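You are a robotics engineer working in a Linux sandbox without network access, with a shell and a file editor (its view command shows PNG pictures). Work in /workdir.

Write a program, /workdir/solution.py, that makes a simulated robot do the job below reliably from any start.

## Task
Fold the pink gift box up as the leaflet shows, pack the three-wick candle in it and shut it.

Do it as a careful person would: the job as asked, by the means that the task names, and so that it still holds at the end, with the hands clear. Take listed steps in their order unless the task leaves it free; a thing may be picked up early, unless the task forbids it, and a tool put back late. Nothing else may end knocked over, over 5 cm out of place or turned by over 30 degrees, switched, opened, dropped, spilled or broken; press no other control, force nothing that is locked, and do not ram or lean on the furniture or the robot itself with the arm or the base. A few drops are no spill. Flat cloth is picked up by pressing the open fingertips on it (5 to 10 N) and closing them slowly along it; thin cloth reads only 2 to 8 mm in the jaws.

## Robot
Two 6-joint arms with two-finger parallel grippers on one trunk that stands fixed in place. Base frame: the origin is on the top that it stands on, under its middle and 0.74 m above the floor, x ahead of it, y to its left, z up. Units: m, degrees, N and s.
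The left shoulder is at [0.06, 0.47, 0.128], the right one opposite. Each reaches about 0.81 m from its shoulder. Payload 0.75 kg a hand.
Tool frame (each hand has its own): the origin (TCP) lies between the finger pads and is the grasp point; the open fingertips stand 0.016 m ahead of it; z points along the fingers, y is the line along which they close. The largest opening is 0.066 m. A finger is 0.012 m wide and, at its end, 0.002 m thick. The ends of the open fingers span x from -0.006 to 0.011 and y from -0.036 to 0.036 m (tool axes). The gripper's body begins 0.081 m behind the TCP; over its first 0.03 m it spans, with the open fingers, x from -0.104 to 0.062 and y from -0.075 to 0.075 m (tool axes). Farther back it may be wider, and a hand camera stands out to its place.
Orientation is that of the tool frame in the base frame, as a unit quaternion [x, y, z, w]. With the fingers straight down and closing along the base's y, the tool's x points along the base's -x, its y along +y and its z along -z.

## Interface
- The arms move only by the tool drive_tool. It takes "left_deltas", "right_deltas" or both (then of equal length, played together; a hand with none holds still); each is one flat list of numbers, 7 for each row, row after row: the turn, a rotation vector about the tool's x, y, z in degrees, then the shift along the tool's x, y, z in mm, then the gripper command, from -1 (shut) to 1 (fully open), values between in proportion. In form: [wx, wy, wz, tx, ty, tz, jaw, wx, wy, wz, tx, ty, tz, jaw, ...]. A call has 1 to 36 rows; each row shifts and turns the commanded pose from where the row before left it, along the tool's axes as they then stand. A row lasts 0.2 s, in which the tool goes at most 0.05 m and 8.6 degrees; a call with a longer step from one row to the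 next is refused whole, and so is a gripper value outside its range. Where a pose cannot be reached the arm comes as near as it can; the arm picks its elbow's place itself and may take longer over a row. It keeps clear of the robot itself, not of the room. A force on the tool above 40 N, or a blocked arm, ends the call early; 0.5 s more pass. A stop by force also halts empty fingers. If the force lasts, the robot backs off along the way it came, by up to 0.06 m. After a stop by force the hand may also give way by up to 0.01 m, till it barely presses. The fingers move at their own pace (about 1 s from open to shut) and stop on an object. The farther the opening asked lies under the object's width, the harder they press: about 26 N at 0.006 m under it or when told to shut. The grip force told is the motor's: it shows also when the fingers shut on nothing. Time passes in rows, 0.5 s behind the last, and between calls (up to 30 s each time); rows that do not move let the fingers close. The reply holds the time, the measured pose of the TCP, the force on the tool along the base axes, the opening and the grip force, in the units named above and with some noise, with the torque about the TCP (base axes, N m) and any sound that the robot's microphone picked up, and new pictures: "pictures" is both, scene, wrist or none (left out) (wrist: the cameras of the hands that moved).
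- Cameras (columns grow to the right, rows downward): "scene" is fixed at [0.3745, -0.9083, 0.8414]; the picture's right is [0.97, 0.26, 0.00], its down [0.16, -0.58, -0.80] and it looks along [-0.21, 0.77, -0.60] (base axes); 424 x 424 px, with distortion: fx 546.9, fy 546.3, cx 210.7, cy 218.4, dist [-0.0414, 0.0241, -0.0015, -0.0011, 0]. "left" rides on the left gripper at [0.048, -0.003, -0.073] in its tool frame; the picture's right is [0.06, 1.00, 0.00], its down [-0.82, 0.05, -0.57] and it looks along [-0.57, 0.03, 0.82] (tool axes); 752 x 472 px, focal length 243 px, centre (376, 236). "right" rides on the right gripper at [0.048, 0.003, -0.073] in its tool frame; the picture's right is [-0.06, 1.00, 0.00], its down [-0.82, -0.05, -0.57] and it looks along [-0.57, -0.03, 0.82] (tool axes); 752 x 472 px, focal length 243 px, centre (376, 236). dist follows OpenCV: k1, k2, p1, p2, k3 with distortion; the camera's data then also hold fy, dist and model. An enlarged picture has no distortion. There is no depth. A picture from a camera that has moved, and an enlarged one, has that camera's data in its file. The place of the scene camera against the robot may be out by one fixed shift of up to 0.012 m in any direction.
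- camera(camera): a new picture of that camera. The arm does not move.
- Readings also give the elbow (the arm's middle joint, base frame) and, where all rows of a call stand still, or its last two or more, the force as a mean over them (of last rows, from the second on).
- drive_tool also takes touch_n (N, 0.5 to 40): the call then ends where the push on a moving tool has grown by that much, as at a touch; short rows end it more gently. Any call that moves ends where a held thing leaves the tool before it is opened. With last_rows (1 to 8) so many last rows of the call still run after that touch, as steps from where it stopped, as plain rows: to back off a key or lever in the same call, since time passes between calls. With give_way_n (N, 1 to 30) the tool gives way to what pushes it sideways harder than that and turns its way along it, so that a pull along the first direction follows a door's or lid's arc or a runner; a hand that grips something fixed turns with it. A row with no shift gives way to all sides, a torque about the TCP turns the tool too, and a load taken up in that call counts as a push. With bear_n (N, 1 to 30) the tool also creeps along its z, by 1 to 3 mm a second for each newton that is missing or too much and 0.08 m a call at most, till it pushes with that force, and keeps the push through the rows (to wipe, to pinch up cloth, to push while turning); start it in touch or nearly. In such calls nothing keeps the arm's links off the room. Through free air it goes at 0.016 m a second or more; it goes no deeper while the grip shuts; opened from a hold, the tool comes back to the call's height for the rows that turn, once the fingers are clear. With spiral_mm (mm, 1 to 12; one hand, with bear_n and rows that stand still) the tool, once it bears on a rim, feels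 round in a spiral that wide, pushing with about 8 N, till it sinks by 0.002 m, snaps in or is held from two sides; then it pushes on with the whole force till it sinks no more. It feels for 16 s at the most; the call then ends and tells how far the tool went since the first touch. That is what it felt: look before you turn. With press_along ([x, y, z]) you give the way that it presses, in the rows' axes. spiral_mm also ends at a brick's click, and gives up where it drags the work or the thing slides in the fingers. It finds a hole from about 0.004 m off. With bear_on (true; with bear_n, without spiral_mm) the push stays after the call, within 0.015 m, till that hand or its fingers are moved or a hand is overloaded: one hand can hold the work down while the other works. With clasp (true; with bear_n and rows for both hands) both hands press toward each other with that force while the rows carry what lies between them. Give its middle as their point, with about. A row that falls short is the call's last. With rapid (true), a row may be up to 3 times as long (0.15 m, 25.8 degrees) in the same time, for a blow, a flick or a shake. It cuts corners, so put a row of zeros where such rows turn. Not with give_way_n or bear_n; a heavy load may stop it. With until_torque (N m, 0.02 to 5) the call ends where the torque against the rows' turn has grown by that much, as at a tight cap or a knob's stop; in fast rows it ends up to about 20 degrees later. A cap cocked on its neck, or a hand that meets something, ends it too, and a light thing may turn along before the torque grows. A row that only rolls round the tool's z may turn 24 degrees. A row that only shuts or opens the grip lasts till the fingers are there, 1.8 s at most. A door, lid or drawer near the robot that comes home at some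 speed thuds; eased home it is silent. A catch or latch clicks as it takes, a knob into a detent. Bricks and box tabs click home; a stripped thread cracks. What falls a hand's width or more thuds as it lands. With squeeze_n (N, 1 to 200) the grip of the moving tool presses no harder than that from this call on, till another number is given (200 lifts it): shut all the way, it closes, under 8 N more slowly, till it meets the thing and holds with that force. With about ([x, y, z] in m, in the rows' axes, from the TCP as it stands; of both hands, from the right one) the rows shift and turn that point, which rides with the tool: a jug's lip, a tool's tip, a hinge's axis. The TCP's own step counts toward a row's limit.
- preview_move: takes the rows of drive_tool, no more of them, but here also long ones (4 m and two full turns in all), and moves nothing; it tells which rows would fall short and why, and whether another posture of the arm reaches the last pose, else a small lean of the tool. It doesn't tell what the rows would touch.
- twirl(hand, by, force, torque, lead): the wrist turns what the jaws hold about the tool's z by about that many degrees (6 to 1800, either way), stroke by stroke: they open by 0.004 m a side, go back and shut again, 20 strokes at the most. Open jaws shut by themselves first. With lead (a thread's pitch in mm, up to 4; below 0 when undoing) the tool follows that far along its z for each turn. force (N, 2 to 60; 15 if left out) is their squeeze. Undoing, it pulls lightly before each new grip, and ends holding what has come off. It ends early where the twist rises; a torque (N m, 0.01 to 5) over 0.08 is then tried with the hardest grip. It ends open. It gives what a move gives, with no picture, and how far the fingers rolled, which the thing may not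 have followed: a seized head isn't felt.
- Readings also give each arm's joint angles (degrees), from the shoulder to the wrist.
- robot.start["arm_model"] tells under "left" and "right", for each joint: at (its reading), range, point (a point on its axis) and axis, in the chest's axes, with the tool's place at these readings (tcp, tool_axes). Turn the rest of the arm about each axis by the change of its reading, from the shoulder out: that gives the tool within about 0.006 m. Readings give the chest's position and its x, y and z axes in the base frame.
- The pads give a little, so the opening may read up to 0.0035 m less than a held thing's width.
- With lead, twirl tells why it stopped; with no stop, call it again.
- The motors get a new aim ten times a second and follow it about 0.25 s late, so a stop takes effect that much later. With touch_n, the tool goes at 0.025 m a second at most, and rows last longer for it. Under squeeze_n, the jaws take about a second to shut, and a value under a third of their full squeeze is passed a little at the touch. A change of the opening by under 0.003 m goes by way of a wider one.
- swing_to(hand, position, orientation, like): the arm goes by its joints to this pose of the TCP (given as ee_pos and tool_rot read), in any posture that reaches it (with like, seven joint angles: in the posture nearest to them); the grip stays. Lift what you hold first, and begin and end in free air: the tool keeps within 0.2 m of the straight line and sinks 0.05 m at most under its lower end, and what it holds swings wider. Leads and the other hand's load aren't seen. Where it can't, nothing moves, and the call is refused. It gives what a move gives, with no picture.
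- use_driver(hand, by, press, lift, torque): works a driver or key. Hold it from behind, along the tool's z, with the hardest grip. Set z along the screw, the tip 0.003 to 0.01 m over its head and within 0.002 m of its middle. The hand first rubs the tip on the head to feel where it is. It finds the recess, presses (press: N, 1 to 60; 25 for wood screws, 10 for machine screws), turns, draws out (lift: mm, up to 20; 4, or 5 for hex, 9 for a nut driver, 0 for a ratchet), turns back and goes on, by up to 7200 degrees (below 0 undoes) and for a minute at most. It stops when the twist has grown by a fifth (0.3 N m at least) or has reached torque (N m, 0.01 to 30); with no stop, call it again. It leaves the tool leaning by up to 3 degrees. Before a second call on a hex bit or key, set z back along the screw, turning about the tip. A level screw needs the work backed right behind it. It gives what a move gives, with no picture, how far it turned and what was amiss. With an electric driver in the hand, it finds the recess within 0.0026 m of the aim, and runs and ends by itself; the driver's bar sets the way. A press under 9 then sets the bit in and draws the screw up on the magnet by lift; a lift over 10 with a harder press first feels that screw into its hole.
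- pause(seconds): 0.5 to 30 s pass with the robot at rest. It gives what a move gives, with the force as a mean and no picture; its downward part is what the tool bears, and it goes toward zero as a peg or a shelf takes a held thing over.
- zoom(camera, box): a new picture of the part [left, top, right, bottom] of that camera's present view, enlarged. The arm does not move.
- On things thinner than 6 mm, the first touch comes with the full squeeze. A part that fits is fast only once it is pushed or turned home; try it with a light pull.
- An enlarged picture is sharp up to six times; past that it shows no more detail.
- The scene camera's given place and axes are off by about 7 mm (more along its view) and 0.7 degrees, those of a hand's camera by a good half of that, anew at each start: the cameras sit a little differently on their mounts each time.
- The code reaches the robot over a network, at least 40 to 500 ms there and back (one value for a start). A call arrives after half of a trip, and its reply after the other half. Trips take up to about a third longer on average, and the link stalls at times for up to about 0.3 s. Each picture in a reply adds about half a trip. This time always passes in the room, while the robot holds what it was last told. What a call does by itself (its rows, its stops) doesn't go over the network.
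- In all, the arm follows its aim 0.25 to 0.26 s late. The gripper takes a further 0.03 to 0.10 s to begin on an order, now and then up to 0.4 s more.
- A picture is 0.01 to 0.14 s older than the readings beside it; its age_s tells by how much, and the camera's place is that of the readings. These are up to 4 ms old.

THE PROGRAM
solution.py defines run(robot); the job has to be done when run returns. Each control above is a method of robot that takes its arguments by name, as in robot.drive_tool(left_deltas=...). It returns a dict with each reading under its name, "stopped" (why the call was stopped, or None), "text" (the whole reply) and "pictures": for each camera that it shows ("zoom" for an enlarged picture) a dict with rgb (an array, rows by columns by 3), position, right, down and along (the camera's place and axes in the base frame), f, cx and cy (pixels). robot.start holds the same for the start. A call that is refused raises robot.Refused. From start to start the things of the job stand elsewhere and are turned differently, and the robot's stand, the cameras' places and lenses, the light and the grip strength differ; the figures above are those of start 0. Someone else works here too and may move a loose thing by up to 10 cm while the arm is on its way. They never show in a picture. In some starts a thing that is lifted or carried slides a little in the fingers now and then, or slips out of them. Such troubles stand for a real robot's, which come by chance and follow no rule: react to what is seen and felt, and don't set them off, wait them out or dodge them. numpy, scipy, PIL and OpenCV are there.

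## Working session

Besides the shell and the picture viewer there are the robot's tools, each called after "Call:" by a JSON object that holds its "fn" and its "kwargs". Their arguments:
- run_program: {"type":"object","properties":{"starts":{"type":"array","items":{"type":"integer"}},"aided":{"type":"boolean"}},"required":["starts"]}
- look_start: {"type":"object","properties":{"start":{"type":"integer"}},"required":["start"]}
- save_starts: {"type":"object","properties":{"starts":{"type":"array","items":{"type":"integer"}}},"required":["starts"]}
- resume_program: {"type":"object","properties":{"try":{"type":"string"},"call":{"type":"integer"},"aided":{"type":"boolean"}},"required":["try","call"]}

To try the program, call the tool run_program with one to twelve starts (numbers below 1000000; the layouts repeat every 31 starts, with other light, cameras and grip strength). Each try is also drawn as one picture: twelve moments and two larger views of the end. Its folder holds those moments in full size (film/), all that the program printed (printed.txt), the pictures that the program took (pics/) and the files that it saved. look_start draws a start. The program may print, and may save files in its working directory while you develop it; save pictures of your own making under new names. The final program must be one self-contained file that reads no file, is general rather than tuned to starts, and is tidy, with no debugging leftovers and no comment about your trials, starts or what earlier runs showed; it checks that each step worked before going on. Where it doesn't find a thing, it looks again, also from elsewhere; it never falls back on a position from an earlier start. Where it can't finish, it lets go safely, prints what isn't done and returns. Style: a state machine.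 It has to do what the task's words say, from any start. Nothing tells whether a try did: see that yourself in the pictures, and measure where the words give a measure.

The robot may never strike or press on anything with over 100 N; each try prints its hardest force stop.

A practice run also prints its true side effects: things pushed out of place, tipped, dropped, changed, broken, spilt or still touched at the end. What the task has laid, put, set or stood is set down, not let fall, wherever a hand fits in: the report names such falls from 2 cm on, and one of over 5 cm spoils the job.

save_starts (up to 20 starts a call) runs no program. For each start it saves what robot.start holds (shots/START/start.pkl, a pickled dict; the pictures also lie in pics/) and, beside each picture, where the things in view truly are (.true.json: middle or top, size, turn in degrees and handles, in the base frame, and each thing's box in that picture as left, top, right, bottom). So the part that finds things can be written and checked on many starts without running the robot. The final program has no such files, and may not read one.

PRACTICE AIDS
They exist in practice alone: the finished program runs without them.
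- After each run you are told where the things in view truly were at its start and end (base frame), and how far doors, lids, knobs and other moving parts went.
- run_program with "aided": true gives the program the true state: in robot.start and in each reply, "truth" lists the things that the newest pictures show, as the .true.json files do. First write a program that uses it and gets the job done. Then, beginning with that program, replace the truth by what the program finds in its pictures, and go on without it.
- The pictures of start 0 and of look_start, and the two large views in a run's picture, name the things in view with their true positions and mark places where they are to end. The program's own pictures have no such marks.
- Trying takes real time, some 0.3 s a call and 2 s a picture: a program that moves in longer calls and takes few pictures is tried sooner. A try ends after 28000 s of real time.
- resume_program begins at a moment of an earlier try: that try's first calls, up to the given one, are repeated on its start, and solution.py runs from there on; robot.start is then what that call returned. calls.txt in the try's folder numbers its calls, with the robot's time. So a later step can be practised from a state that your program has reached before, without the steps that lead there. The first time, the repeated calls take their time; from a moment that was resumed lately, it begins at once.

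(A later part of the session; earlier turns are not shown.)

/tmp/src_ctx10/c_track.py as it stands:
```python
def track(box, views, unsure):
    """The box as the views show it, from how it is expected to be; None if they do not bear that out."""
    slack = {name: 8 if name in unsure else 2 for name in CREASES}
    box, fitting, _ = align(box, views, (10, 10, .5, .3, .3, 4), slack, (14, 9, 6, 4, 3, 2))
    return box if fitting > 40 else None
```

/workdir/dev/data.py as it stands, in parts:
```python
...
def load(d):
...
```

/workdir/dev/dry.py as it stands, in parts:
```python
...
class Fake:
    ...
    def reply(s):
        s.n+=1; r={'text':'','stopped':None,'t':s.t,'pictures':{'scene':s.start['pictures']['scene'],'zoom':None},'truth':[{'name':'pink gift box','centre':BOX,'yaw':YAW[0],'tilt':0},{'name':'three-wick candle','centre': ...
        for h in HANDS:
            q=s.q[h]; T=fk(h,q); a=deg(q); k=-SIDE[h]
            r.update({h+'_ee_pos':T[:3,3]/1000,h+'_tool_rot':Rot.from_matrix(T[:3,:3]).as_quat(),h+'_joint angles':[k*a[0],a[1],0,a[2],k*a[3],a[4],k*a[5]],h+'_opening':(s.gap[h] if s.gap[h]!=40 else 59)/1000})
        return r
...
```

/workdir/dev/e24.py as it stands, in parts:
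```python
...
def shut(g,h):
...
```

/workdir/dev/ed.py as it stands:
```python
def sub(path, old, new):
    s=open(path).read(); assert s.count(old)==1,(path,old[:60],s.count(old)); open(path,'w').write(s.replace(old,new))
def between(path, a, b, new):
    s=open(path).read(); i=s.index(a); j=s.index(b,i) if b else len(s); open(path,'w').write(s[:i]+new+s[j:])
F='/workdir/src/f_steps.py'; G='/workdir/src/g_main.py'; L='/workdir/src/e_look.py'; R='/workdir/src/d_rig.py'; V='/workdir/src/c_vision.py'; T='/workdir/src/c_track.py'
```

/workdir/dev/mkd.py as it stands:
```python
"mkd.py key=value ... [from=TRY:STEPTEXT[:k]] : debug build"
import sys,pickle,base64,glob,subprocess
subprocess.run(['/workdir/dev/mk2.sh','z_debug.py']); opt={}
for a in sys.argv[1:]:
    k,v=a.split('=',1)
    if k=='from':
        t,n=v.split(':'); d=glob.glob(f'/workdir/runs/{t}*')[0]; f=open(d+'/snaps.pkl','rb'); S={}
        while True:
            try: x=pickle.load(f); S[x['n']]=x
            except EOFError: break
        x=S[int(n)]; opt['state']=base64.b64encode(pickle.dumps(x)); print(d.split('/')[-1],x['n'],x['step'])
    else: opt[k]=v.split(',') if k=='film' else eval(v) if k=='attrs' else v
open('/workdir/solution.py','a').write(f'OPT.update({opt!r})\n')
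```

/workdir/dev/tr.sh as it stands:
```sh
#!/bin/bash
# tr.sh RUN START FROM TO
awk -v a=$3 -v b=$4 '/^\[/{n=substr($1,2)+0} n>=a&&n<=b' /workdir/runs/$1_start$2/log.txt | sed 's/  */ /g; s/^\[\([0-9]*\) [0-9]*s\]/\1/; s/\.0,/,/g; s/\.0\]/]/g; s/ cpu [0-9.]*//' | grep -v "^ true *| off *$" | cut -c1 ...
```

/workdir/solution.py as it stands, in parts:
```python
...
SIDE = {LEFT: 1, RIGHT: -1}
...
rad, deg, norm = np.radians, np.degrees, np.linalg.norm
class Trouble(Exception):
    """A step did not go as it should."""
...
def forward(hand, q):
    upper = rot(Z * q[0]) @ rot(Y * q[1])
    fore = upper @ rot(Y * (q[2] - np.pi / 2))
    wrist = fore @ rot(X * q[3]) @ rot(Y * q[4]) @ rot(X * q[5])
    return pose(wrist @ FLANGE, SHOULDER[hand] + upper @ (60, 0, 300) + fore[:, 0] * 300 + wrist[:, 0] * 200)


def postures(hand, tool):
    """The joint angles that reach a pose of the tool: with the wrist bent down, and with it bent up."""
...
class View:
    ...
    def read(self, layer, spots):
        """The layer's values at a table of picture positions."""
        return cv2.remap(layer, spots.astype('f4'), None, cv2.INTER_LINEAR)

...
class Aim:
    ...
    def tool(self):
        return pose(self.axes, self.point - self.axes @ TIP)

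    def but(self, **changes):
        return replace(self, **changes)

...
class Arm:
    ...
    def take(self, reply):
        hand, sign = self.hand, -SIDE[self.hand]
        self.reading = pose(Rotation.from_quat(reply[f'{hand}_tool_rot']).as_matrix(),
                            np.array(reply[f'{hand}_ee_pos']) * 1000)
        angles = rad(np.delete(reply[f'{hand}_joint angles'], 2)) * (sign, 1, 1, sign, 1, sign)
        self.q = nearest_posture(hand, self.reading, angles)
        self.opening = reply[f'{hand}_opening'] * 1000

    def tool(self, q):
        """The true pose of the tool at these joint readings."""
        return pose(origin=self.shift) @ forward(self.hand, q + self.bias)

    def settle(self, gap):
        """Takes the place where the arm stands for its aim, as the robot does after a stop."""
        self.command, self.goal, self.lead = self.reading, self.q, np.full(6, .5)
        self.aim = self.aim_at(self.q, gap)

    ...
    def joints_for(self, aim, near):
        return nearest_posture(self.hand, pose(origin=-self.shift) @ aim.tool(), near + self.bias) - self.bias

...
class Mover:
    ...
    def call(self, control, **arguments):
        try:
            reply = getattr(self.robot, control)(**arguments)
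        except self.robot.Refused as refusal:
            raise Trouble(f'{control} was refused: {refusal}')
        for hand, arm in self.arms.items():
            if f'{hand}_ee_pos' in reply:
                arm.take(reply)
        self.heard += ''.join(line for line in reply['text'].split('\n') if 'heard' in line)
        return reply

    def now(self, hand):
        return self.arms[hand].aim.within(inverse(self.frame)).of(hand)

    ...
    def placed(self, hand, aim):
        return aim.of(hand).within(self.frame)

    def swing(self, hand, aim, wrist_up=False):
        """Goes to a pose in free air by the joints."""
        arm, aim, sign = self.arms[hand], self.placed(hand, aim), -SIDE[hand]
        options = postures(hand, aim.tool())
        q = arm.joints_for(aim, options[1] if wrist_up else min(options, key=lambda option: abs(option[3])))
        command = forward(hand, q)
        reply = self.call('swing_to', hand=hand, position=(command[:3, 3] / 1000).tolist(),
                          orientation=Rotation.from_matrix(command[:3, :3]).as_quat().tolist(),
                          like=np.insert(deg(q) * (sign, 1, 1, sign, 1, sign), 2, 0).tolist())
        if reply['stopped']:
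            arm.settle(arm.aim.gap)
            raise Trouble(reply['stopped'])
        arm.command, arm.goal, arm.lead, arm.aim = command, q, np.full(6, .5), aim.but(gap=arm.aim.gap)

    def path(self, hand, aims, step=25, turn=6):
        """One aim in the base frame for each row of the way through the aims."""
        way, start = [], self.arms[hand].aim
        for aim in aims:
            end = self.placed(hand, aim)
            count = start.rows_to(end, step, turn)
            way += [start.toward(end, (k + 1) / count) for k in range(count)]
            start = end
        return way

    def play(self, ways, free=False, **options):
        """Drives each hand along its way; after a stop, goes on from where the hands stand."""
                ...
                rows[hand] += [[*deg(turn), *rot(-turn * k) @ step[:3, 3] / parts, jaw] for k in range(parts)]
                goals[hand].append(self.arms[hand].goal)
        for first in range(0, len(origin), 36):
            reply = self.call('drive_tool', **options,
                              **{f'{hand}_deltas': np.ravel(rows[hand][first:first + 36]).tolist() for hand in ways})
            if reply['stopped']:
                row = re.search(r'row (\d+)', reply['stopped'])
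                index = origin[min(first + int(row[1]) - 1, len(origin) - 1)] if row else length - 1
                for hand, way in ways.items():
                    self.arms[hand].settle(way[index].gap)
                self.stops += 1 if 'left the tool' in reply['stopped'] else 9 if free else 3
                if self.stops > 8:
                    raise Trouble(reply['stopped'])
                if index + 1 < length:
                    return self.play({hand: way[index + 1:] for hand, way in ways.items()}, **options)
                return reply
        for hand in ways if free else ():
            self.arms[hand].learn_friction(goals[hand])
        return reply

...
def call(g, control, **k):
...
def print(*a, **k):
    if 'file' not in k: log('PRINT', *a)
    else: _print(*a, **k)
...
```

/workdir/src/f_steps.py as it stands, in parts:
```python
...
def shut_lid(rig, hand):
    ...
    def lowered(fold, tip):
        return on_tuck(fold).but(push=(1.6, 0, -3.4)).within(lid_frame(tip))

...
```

Call:
{"fn": "resume_program", "kwargs": {"try": "074_start29", "call": 384, "aided": true}}

```text
start 29: the program ran to its end; ended at 861 s after 17 calls; force stops 0; side effects: none; picture: runs/077_start29/film.png
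truly, at the start (base frame, m): pink gift box middle [0.222, -0.014, 0.002], turned 89.0 degrees; three-wick candle middle [0.108, 0.269, 0.017], turned 28.0 degrees; pink gift box inside top [0.218, -0.014, 0.003], turned 89.0 degrees; pink gift box left front ear middle [0.3, -0.123, 0.002], turned to -0.0 degrees (shut 90.0, open 0.0); pink gift box front wall middle [0.302, -0.014, 0.002], turned to 0.0 degrees (shut 90.0, open 0.0); pink gift box left outer wall middle [0.22, -0.129, 0.002], turned to -0.0 degrees (shut 90.0, open 0.0); pink gift box left wall top middle [0.22, -0.158, 0.002], turned to 0.0 degrees (shut 90.0, open 0.0); pink gift box right front ear middle [0.302, 0.094, 0.002], turned to -0.0 degrees (shut 90.0, open 0.0); pink gift box left inner wall middle [0.22, -0.188, 0.002], turned to 0.0 degrees (shut 90.0, open 0.0); pink gift box left back ear middle [0.141, -0.121, 0.002], turned to 0.0 degrees (shut 90.0, open 0.0); pink gift box right outer wall middle [0.223, 0.101, 0.002], turned to -0.0 degrees (shut 90.0, open 0.0); pink gift box back wall middle [0.141, -0.013, 0.002], turned to -0.0 degrees (shut 90.0, open 0.0); pink gift box right inner wall middle [0.223, 0.161, 0.002], turned to 0.0 degrees (shut 90.0, open 0.0); pink gift box right wall top middle [0.223, 0.131, 0.002], turned to 0.0 degrees (shut 90.0, open 0.0); pink gift box right back ear middle [0.143, 0.096, 0.002], turned to 0.0 degrees (shut 90.0, open 0.0); pink gift box left lid wing middle [0.06, -0.108, 0.002], turned to 0.0 degrees (shut 90.0, open 0.0)
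truly, at the end (base frame, m): pink gift box middle [0.222, -0.009, 0.001], turned 90.0 degrees; three-wick candle middle [0.222, -0.014, 0.02], turned 90.0 degrees; pink gift box left lid wing middle [0.198, -0.088, 0.103], turned to 84.6 degrees (shut 90.0, open 0.0); pink gift box right lid wing middle [0.198, 0.069, 0.103], turned to 87.0 degrees (shut 90.0, open 0.0); pink gift box left wall top middle [0.222, -0.095, 0.055], turned to 88.4 degrees (shut 90.0, open 0.0); pink gift box right wall top middle [0.223, 0.076, 0.055], turned to 87.2 degrees (shut 90.0, open 0.0); pink gift box left front ear middle [0.254, -0.095, 0.028], turned to 89.4 degrees (shut 90.0, open 0.0); pink gift box left outer wall middle [0.222, -0.098, 0.028], turned to 89.5 degrees (shut 90.0, open 0.0); pink gift box left inner wall middle [0.222, -0.091, 0.029], turned to 90.9 degrees (shut 90.0, open 0.0); pink gift box right front ear middle [0.255, 0.076, 0.028], turned to 89.4 degrees (shut 90.0, open 0.0); pink gift box right outer wall middle [0.223, 0.079, 0.028], turned to 89.5 degrees (shut 90.0, open 0.0); pink gift box left back ear middle [0.192, -0.094, 0.026], turned to 89.5 degrees (shut 90.0, open 0.0); pink gift box right inner wall middle [0.223, 0.072, 0.029], turned to 92.0 degrees (shut 90.0, open 0.0); pink gift box tuck flap middle [0.211, -0.009, 0.164], turned to 60.7 degrees (shut 90.0, open 0.0); pink gift box lid middle [0.179, -0.009, 0.106], turned to 10.9 degrees (shut 90.0, open 0.0); pink gift box front wall middle [0.278, -0.01, 0.028], turned to 85.8 degrees (shut 90.0, open 0.0)
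truly, parts that move: pink gift box left front ear turns from 90 (shut) to 0 (open) degrees: -0 at the start, -0 to 89.4 on the way, 89.4 at the end; pink gift box front wall turns from 90 (shut) to 0 (open) degrees: 0 at the start, 0 to 85.9 on the way, 85.8 at the end; pink gift box left outer wall turns from 90 (shut) to 0 (open) degrees: -0 at the start, -0 to 89.5 on the way, 89.5 at the end; pink gift box left wall top turns from 90 (shut) to 0 (open) degrees: 0 at the start, 0 to 88.4 on the way, 88.4 at the end; pink gift box right front ear turns from 90 (shut) to 0 (open) degrees: -0 at the start, -0 to 89.4 on the way, 89.4 at the end; pink gift box left inner wall turns from 90 (shut) to 0 (open) degrees: 0 at the start, 0 to 90.9 on the way, 90.9 at the end; pink gift box left back ear turns from 90 (shut) to 0 (open) degrees: 0 at the start, 0 to 89.5 on the way, 89.5 at the end; pink gift box right outer wall turns from 90 (shut) to 0 (open) degrees: -0 at the start, -0 to 89.5 on the way, 89.5 at the end
```

```bash
cd /workdir && dev/tr.sh 077 29 389 500 150 | grep -v "hold:\|let_go" | sed 's/track [0-9] prior [^g]*//' 
```

```text
389 . fold_tuck:1582 | r g26 e[1,0,-1] F[1,1,5]
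390 . fold_tuck:1584 bac=89 lid=17 tuc=91 | r g44 e[2,1,1] F[-1,4,8]
391 STOP go stopped in row 4 (right hand): the held thing left the tool; the commanded pose is now the measured one
391 . fold_tuck:1588 lid=23 tuc=102 | r g40 e[2,1,3] F[2,3,1]
392 STOP hand_pictures stopped in row 1 (right hand): the held thing left the tool; the commanded pose is now the measured one
392 . fold_tuck:1589 | l g66 e[-1,1,-9] F[4,-3,3] | r g39 e[0,0,0] F[1,2,4]
393 got [214.4, -12.2, 0.3] true [222, -9, 0] 
 true bac=90 lid=23 tuc=104 | off 
394 . fold_tuck:1588 tuc=106 | r g36 e[4,1,4] F[4,9,9]
395 STOP rest stopped (right hand): the held thing left the tool; the commanded pose is now the measured one
395 PRINT shut_lid right - stopped (right hand): the held thing left the tool; the commanded pose is now the measured one
395 == recover
397 . back_away:1703 lid=20 tuc=82 | r g56 e[3,0,10] F[1,4,-2]
398 . back_away:1704 lid=11 tuc=61 | r g56 e[2,-2,12] F[4,10,3]
400 . recover:1713 | l g66 e[-1,1,-5] F[3,-3,-2] | r g66 e[0,1,0] F[2,0,-1]
401 got [215, -9.6, 0.4] true [222, -9, 0] 
 true lid=11 tuc=61 | off 
401 == shut_lid right
401 PRINT The candle is packed and the box is shut.
401 finished Rfear=89 fro=86 Rout=90 Rtop=88 Lfear=89 Rinn=91 Rbear=90 Lout=90 bac=90 Linn=92 Ltop=87 Lbear=89 Rwin=85 lid=11 Lwin=87 tuc=61
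```

```bash
cd /workdir && cat > /tmp/e.py <<'E'
exec(open('/workdir/dev/ed.py').read())
sub(R,"""                arm.take(reply)
        self.heard""","""                arm.take(reply)
            if reply['stopped']:
                arm.command = arm.reading
        self.heard""")
sub(R,"""    def now(self, hand):""",'''    def after_stop(self, reason, gaps, free):
        """Takes up the work again after a stop of the hands with these openings; tells whether the stop was harmless."""
        for hand, gap in gaps.items():
            self.arms[hand].settle(gap)
        harmless = 'left the tool' in reason
        self.stops += .4 if harmless else 9 if free else 3
        if self.stops > 8:
            raise Trouble(reason)
        for hand, arm in self.arms.items():
            if arm.aim.push.any():
                self.play({hand: [arm.aim]})
        return harmless

    def now(self, hand):''')
between(R,"        arm, aim, sign = self.arms[hand], self.placed(hand, aim), -SIDE[hand]","    def path(",'''        arm, aim, sign = self.arms[hand], self.placed(hand, aim), -SIDE[hand]
        options = postures(hand, aim.tool())
        q = arm.joints_for(aim, options[1] if wrist_up else min(options, key=lambda option: abs(option[3])))
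        command = forward(hand, q)
        while reason := self.call('swing_to', hand=hand, position=(command[:3, 3] / 1000).tolist(),
                                  orientation=Rotation.from_matrix(command[:3, :3]).as_quat().tolist(),
                                  like=np.insert(deg(q) * (sign, 1, 1, sign, 1, sign), 2, 0).tolist())['stopped']:
            self.after_stop(reason, {hand: arm.aim.gap}, free=True)
        arm.command, arm.goal, arm.lead, arm.aim = command, q, np.full(6, .5), aim.but(gap=arm.aim.gap)

''')
between(R,"                for hand, way in ways.items():\n                    self.arms[hand].settle","        for hand in ways if free",'''                harmless = self.after_stop(reply['stopped'], {hand: way[index].gap for hand, way in ways.items()}, free)
                if index + 1 == length and not harmless:
                    return reply
                return self.play({hand: way[index + 1:] or way[-1:] for hand, way in ways.items()}, **options)
''')
E
python3 /tmp/e.py; grep -n "'stopped'" -r runs/075_start29/solution.py | head -3; python3 - <<'E'
import pickle
s=pickle.load(open('/workdir/shots/0/start.pkl','rb')); print(s.keys())
E
python3 dev/mkd.py truth=1 from=074_start29:384 steps=2
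```

```text
671:        if reply['stopped']:
673:            raise Trouble(reply['stopped'])
703:            if reply['stopped']:
dict_keys(['stopped', 'text', 't', 'left_ee_pos', 'left_tool_rot', 'left_ft_force', 'left_torque', 'left_opening', 'left_finger_force', 'left_joint angles', 'left_elbow', 'right_ee_pos', 'right_tool_rot', 'right_ft_force', 'right_torque', 'right_opening', 'right_finger_force', 'right_joint angles', 'right_elbow', 'chest position', 'chest axes', 'pictures', 'arm_model'])
074_start29 384 shut_lid right
```

Call:
{"fn": "resume_program", "kwargs": {"try": "074_start29", "call": 384, "aided": true}}

```text
start 29: the program ran to its end; ended at 883 s after 27 calls; force stops 0; side effects: none; picture: runs/078_start29/film.png
truly, at the start (base frame, m): pink gift box middle [0.222, -0.014, 0.002], turned 89.0 degrees; three-wick candle middle [0.108, 0.269, 0.017], turned 28.0 degrees; pink gift box inside top [0.218, -0.014, 0.003], turned 89.0 degrees; pink gift box left front ear middle [0.3, -0.123, 0.002], turned to -0.0 degrees (shut 90.0, open 0.0); pink gift box front wall middle [0.302, -0.014, 0.002], turned to 0.0 degrees (shut 90.0, open 0.0); pink gift box left outer wall middle [0.22, -0.129, 0.002], turned to -0.0 degrees (shut 90.0, open 0.0); pink gift box left wall top middle [0.22, -0.158, 0.002], turned to 0.0 degrees (shut 90.0, open 0.0); pink gift box right front ear middle [0.302, 0.094, 0.002], turned to -0.0 degrees (shut 90.0, open 0.0); pink gift box left inner wall middle [0.22, -0.188, 0.002], turned to 0.0 degrees (shut 90.0, open 0.0); pink gift box left back ear middle [0.141, -0.121, 0.002], turned to 0.0 degrees (shut 90.0, open 0.0); pink gift box right outer wall middle [0.223, 0.101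, 0.002], turned to -0.0 degrees (shut 90.0, open 0.0); pink gift box back wall middle [0.141, -0.013, 0.002], turned to -0.0 degrees (shut 90.0, open 0.0); pink gift box right inner wall middle [0.223, 0.161, 0.002], turned to 0.0 degrees (shut 90.0, open 0.0); pink gift box right wall top middle [0.223, 0.131, 0.002], turned to 0.0 degrees (shut 90.0, open 0.0); pink gift box right back ear middle [0.143, 0.096, 0.002], turned to 0.0 degrees (shut 90.0, open 0.0); pink gift box left lid wing middle [0.06, -0.108, 0.002], turned to 0.0 degrees (shut 90.0, open 0.0)
truly, at the end (base frame, m): pink gift box middle [0.222, -0.009, 0.001], turned 90.0 degrees; pink gift box left wall top middle [0.222, -0.094, 0.055], turned to 88.4 degrees (shut 90.0, open 0.0); pink gift box right wall top middle [0.223, 0.077, 0.055], turned to 87.3 degrees (shut 90.0, open 0.0); pink gift box left front ear middle [0.254, -0.094, 0.028], turned to 89.4 degrees (shut 90.0, open 0.0); pink gift box left outer wall middle [0.222, -0.097, 0.028], turned to 89.5 degrees (shut 90.0, open 0.0); pink gift box left lid wing middle [0.222, -0.086, 0.034], turned to 88.8 degrees (shut 90.0, open 0.0); pink gift box left inner wall middle [0.222, -0.09, 0.029], turned to 90.9 degrees (shut 90.0, open 0.0); pink gift box right front ear middle [0.255, 0.076, 0.028], turned to 89.4 degrees (shut 90.0, open 0.0); pink gift box right outer wall middle [0.223, 0.08, 0.028], turned to 89.5 degrees (shut 90.0, open 0.0); pink gift box right lid wing middle [0.223, 0.069, 0.034], turned to 88.8 degrees (shut 90.0, open 0.0); pink gift box right inner wall middle [0.223, 0.073, 0.029], turned to 91.9 degrees (shut 90.0, open 0.0); pink gift box lid middle [0.222, -0.009, 0.053], turned to 89.9 degrees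 (shut 90.0, open 0.0); pink gift box tuck flap middle [0.274, -0.009, 0.029], turned to 89.4 degrees (shut 90.0, open 0.0); pink gift box front wall middle [0.278, -0.009, 0.028], turned to 85.7 degrees (shut 90.0, open 0.0); pink gift box back wall middle [0.169, -0.008, 0.028], turned to 91.4 degrees (shut 90.0, open 0.0)
truly, parts that move: pink gift box left front ear turns from 90 (shut) to 0 (open) degrees: -0 at the start, -0 to 89.4 on the way, 89.4 at the end; pink gift box front wall turns from 90 (shut) to 0 (open) degrees: 0 at the start, 0 to 85.9 on the way, 85.7 at the end; pink gift box left outer wall turns from 90 (shut) to 0 (open) degrees: -0 at the start, -0 to 89.5 on the way, 89.5 at the end; pink gift box left wall top turns from 90 (shut) to 0 (open) degrees: 0 at the start, 0 to 88.4 on the way, 88.4 at the end; pink gift box right front ear turns from 90 (shut) to 0 (open) degrees: -0 at the start, -0 to 89.6 on the way, 89.4 at the end; pink gift box left inner wall turns from 90 (shut) to 0 (open) degrees: 0 at the start, 0 to 90.9 on the way, 90.9 at the end; pink gift box left back ear turns from 90 (shut) to 0 (open) degrees: 0 at the start, 0 to 89.5 on the way, 89.5 at the end; pink gift box right outer wall turns from 90 (shut) to 0 (open) degrees: -0 at the start, -0 to 90.1 on the way, 89.5 at the end
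```

```bash
cd /workdir && dev/tr.sh 078 29 389 500 150 | grep -v "hold:\|let_go" | sed 's/track [0-9] prior [^g]*//' 
```

```text
389 . fold_tuck:1591 | r g26 e[1,0,-1] F[1,2,5]
390 . fold_tuck:1593 bac=89 lid=17 tuc=92 | r g44 e[2,1,0] F[-1,4,8]
391 STOP go stopped in row 4 (right hand): the held thing left the tool; the commanded pose is now the measured one
391 . fold_tuck:1597 lid=24 tuc=102 | r g40 e[1,1,3] F[2,3,2]
392 STOP play stopped in row 1 (right hand): the held thing left the tool; the commanded pose is now the measured one
392 . fold_tuck:1597 | r g40 e[1,1,3] F[1,2,3]
393 STOP play stopped in row 1 (right hand): the held thing left the tool; the commanded pose is now the measured one
393 . fold_tuck:1597 | r g40 e[1,1,3] F[1,2,3]
394 . fold_tuck:1597 tuc=106 | r g36 e[1,1,3] F[2,4,8]
395 STOP hand_pictures stopped in row 1 (right hand): the held thing left the tool; the commanded pose is now the measured one
395 . fold_tuck:1598 | l g66 e[-1,1,-6] F[2,0,3] | r g37 e[1,1,3] F[1,2,2]
396 . fold_tuck:1598 | l g66 e[0,-2,4] F[0,-1,-6] | r g37 e[1,1,3] F[0,-1,5]
397 got [214.2, -11, 0.4] true [222, -9, 0] 
 true bac=90 lid=24 tuc=105 | off 
399 . shut_lid:1615 | l g0 e[0,1,-2] F[-5,10,2]
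400 . shut_lid:1616 | l g0 e[-2,4,-3] F[2,-1,11]
401 . shut_lid:1618 bac=91 Rwin=88 lid=70 Lwin=88 tuc=126 | r g37 e[-6,-4,6] F[-7,-14,2]
402 . shut_lid:1624 tuc=99 | r g60 e[-4,-3,4] F[6,13,1]
403 . press_home:1631 lid=89 tuc=90 | r g60 e[2,2,1] F[0,3,7]
404 . press_home:1632 | r g60 e[2,-2,4] F[1,2,-6]
405 . press_home:1632 | r g60 e[4,-1,5] F[9,10,0]
406 . shut_lid:1626 | l g0 e[1,0,-1] F[-2,0,-7]
407 . shut_lid:1626 | l g0 e[0,-1,2] F[6,-10,0]
410 . shut_lid:1627 | l g66 e[-1,2,-5] F[1,-2,-5] | r g66 e[0,1,-5] F[0,2,-8]
411 got [214.8, -9.3, 0.3] true [222, -9, 0] 
 true Rwin=89 lid=90 Lwin=89 tuc=89 | off 
411 == end
411 PRINT The candle is packed and the box is shut.
411 finished Rfear=89 fro=86 Rout=90 Rtop=88 Lfear=89 Rinn=91 Rbear=90 Lout=90 bac=91 Linn=92 Ltop=87 Lbear=89 Rwin=89 lid=90 Lwin=89 tuc=89
```

```bash
cd /workdir
sed -i 's/push=(1.6, 0, -3.4)/push=(1.4, 0, -2.6)/' src/f_steps.py; cat dev/sm.py; python3 dev/mkd.py truth=1
```

```text
"sm.py RUN [starts]: one-line-per-step summary"
import sys,glob,re
for d in sorted(glob.glob(f'/workdir/runs/{sys.argv[1]}_start*')):
    if sys.argv[2:] and d.split('start')[-1] not in sys.argv[2:]: continue
    print('#####',d.split('/')[-1]); out=[]
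    for l in open(d+'/log.txt'):
        m=re.match(r'\[(\d+) (\d+)s\] (.*)',l)
        if not m: continue
        t=m[3].strip()
        if t.startswith('=='): out.append(f'{m[1]}:'+t[3:].replace('left','L').replace('right ','R ').replace(' right',' R').replace('front','f').replace('back','b').replace(' ','.'))
        elif t.startswith('PRINT'): out.append('<<'+t[6:].split(' - ')[-1][:60]+'>>')
        elif t.startswith('STOP'): out.append(f'!{m[1]}'+('held' if 'left the' in t else 'force' if 'force' in t else 'blocked'))
        elif 'heard' in t: out.append('('+t.split(':')[-1].strip()+')')
        elif t.startswith(('CRASH','finished')): out.append(t)
    print(' '.join(out))
```

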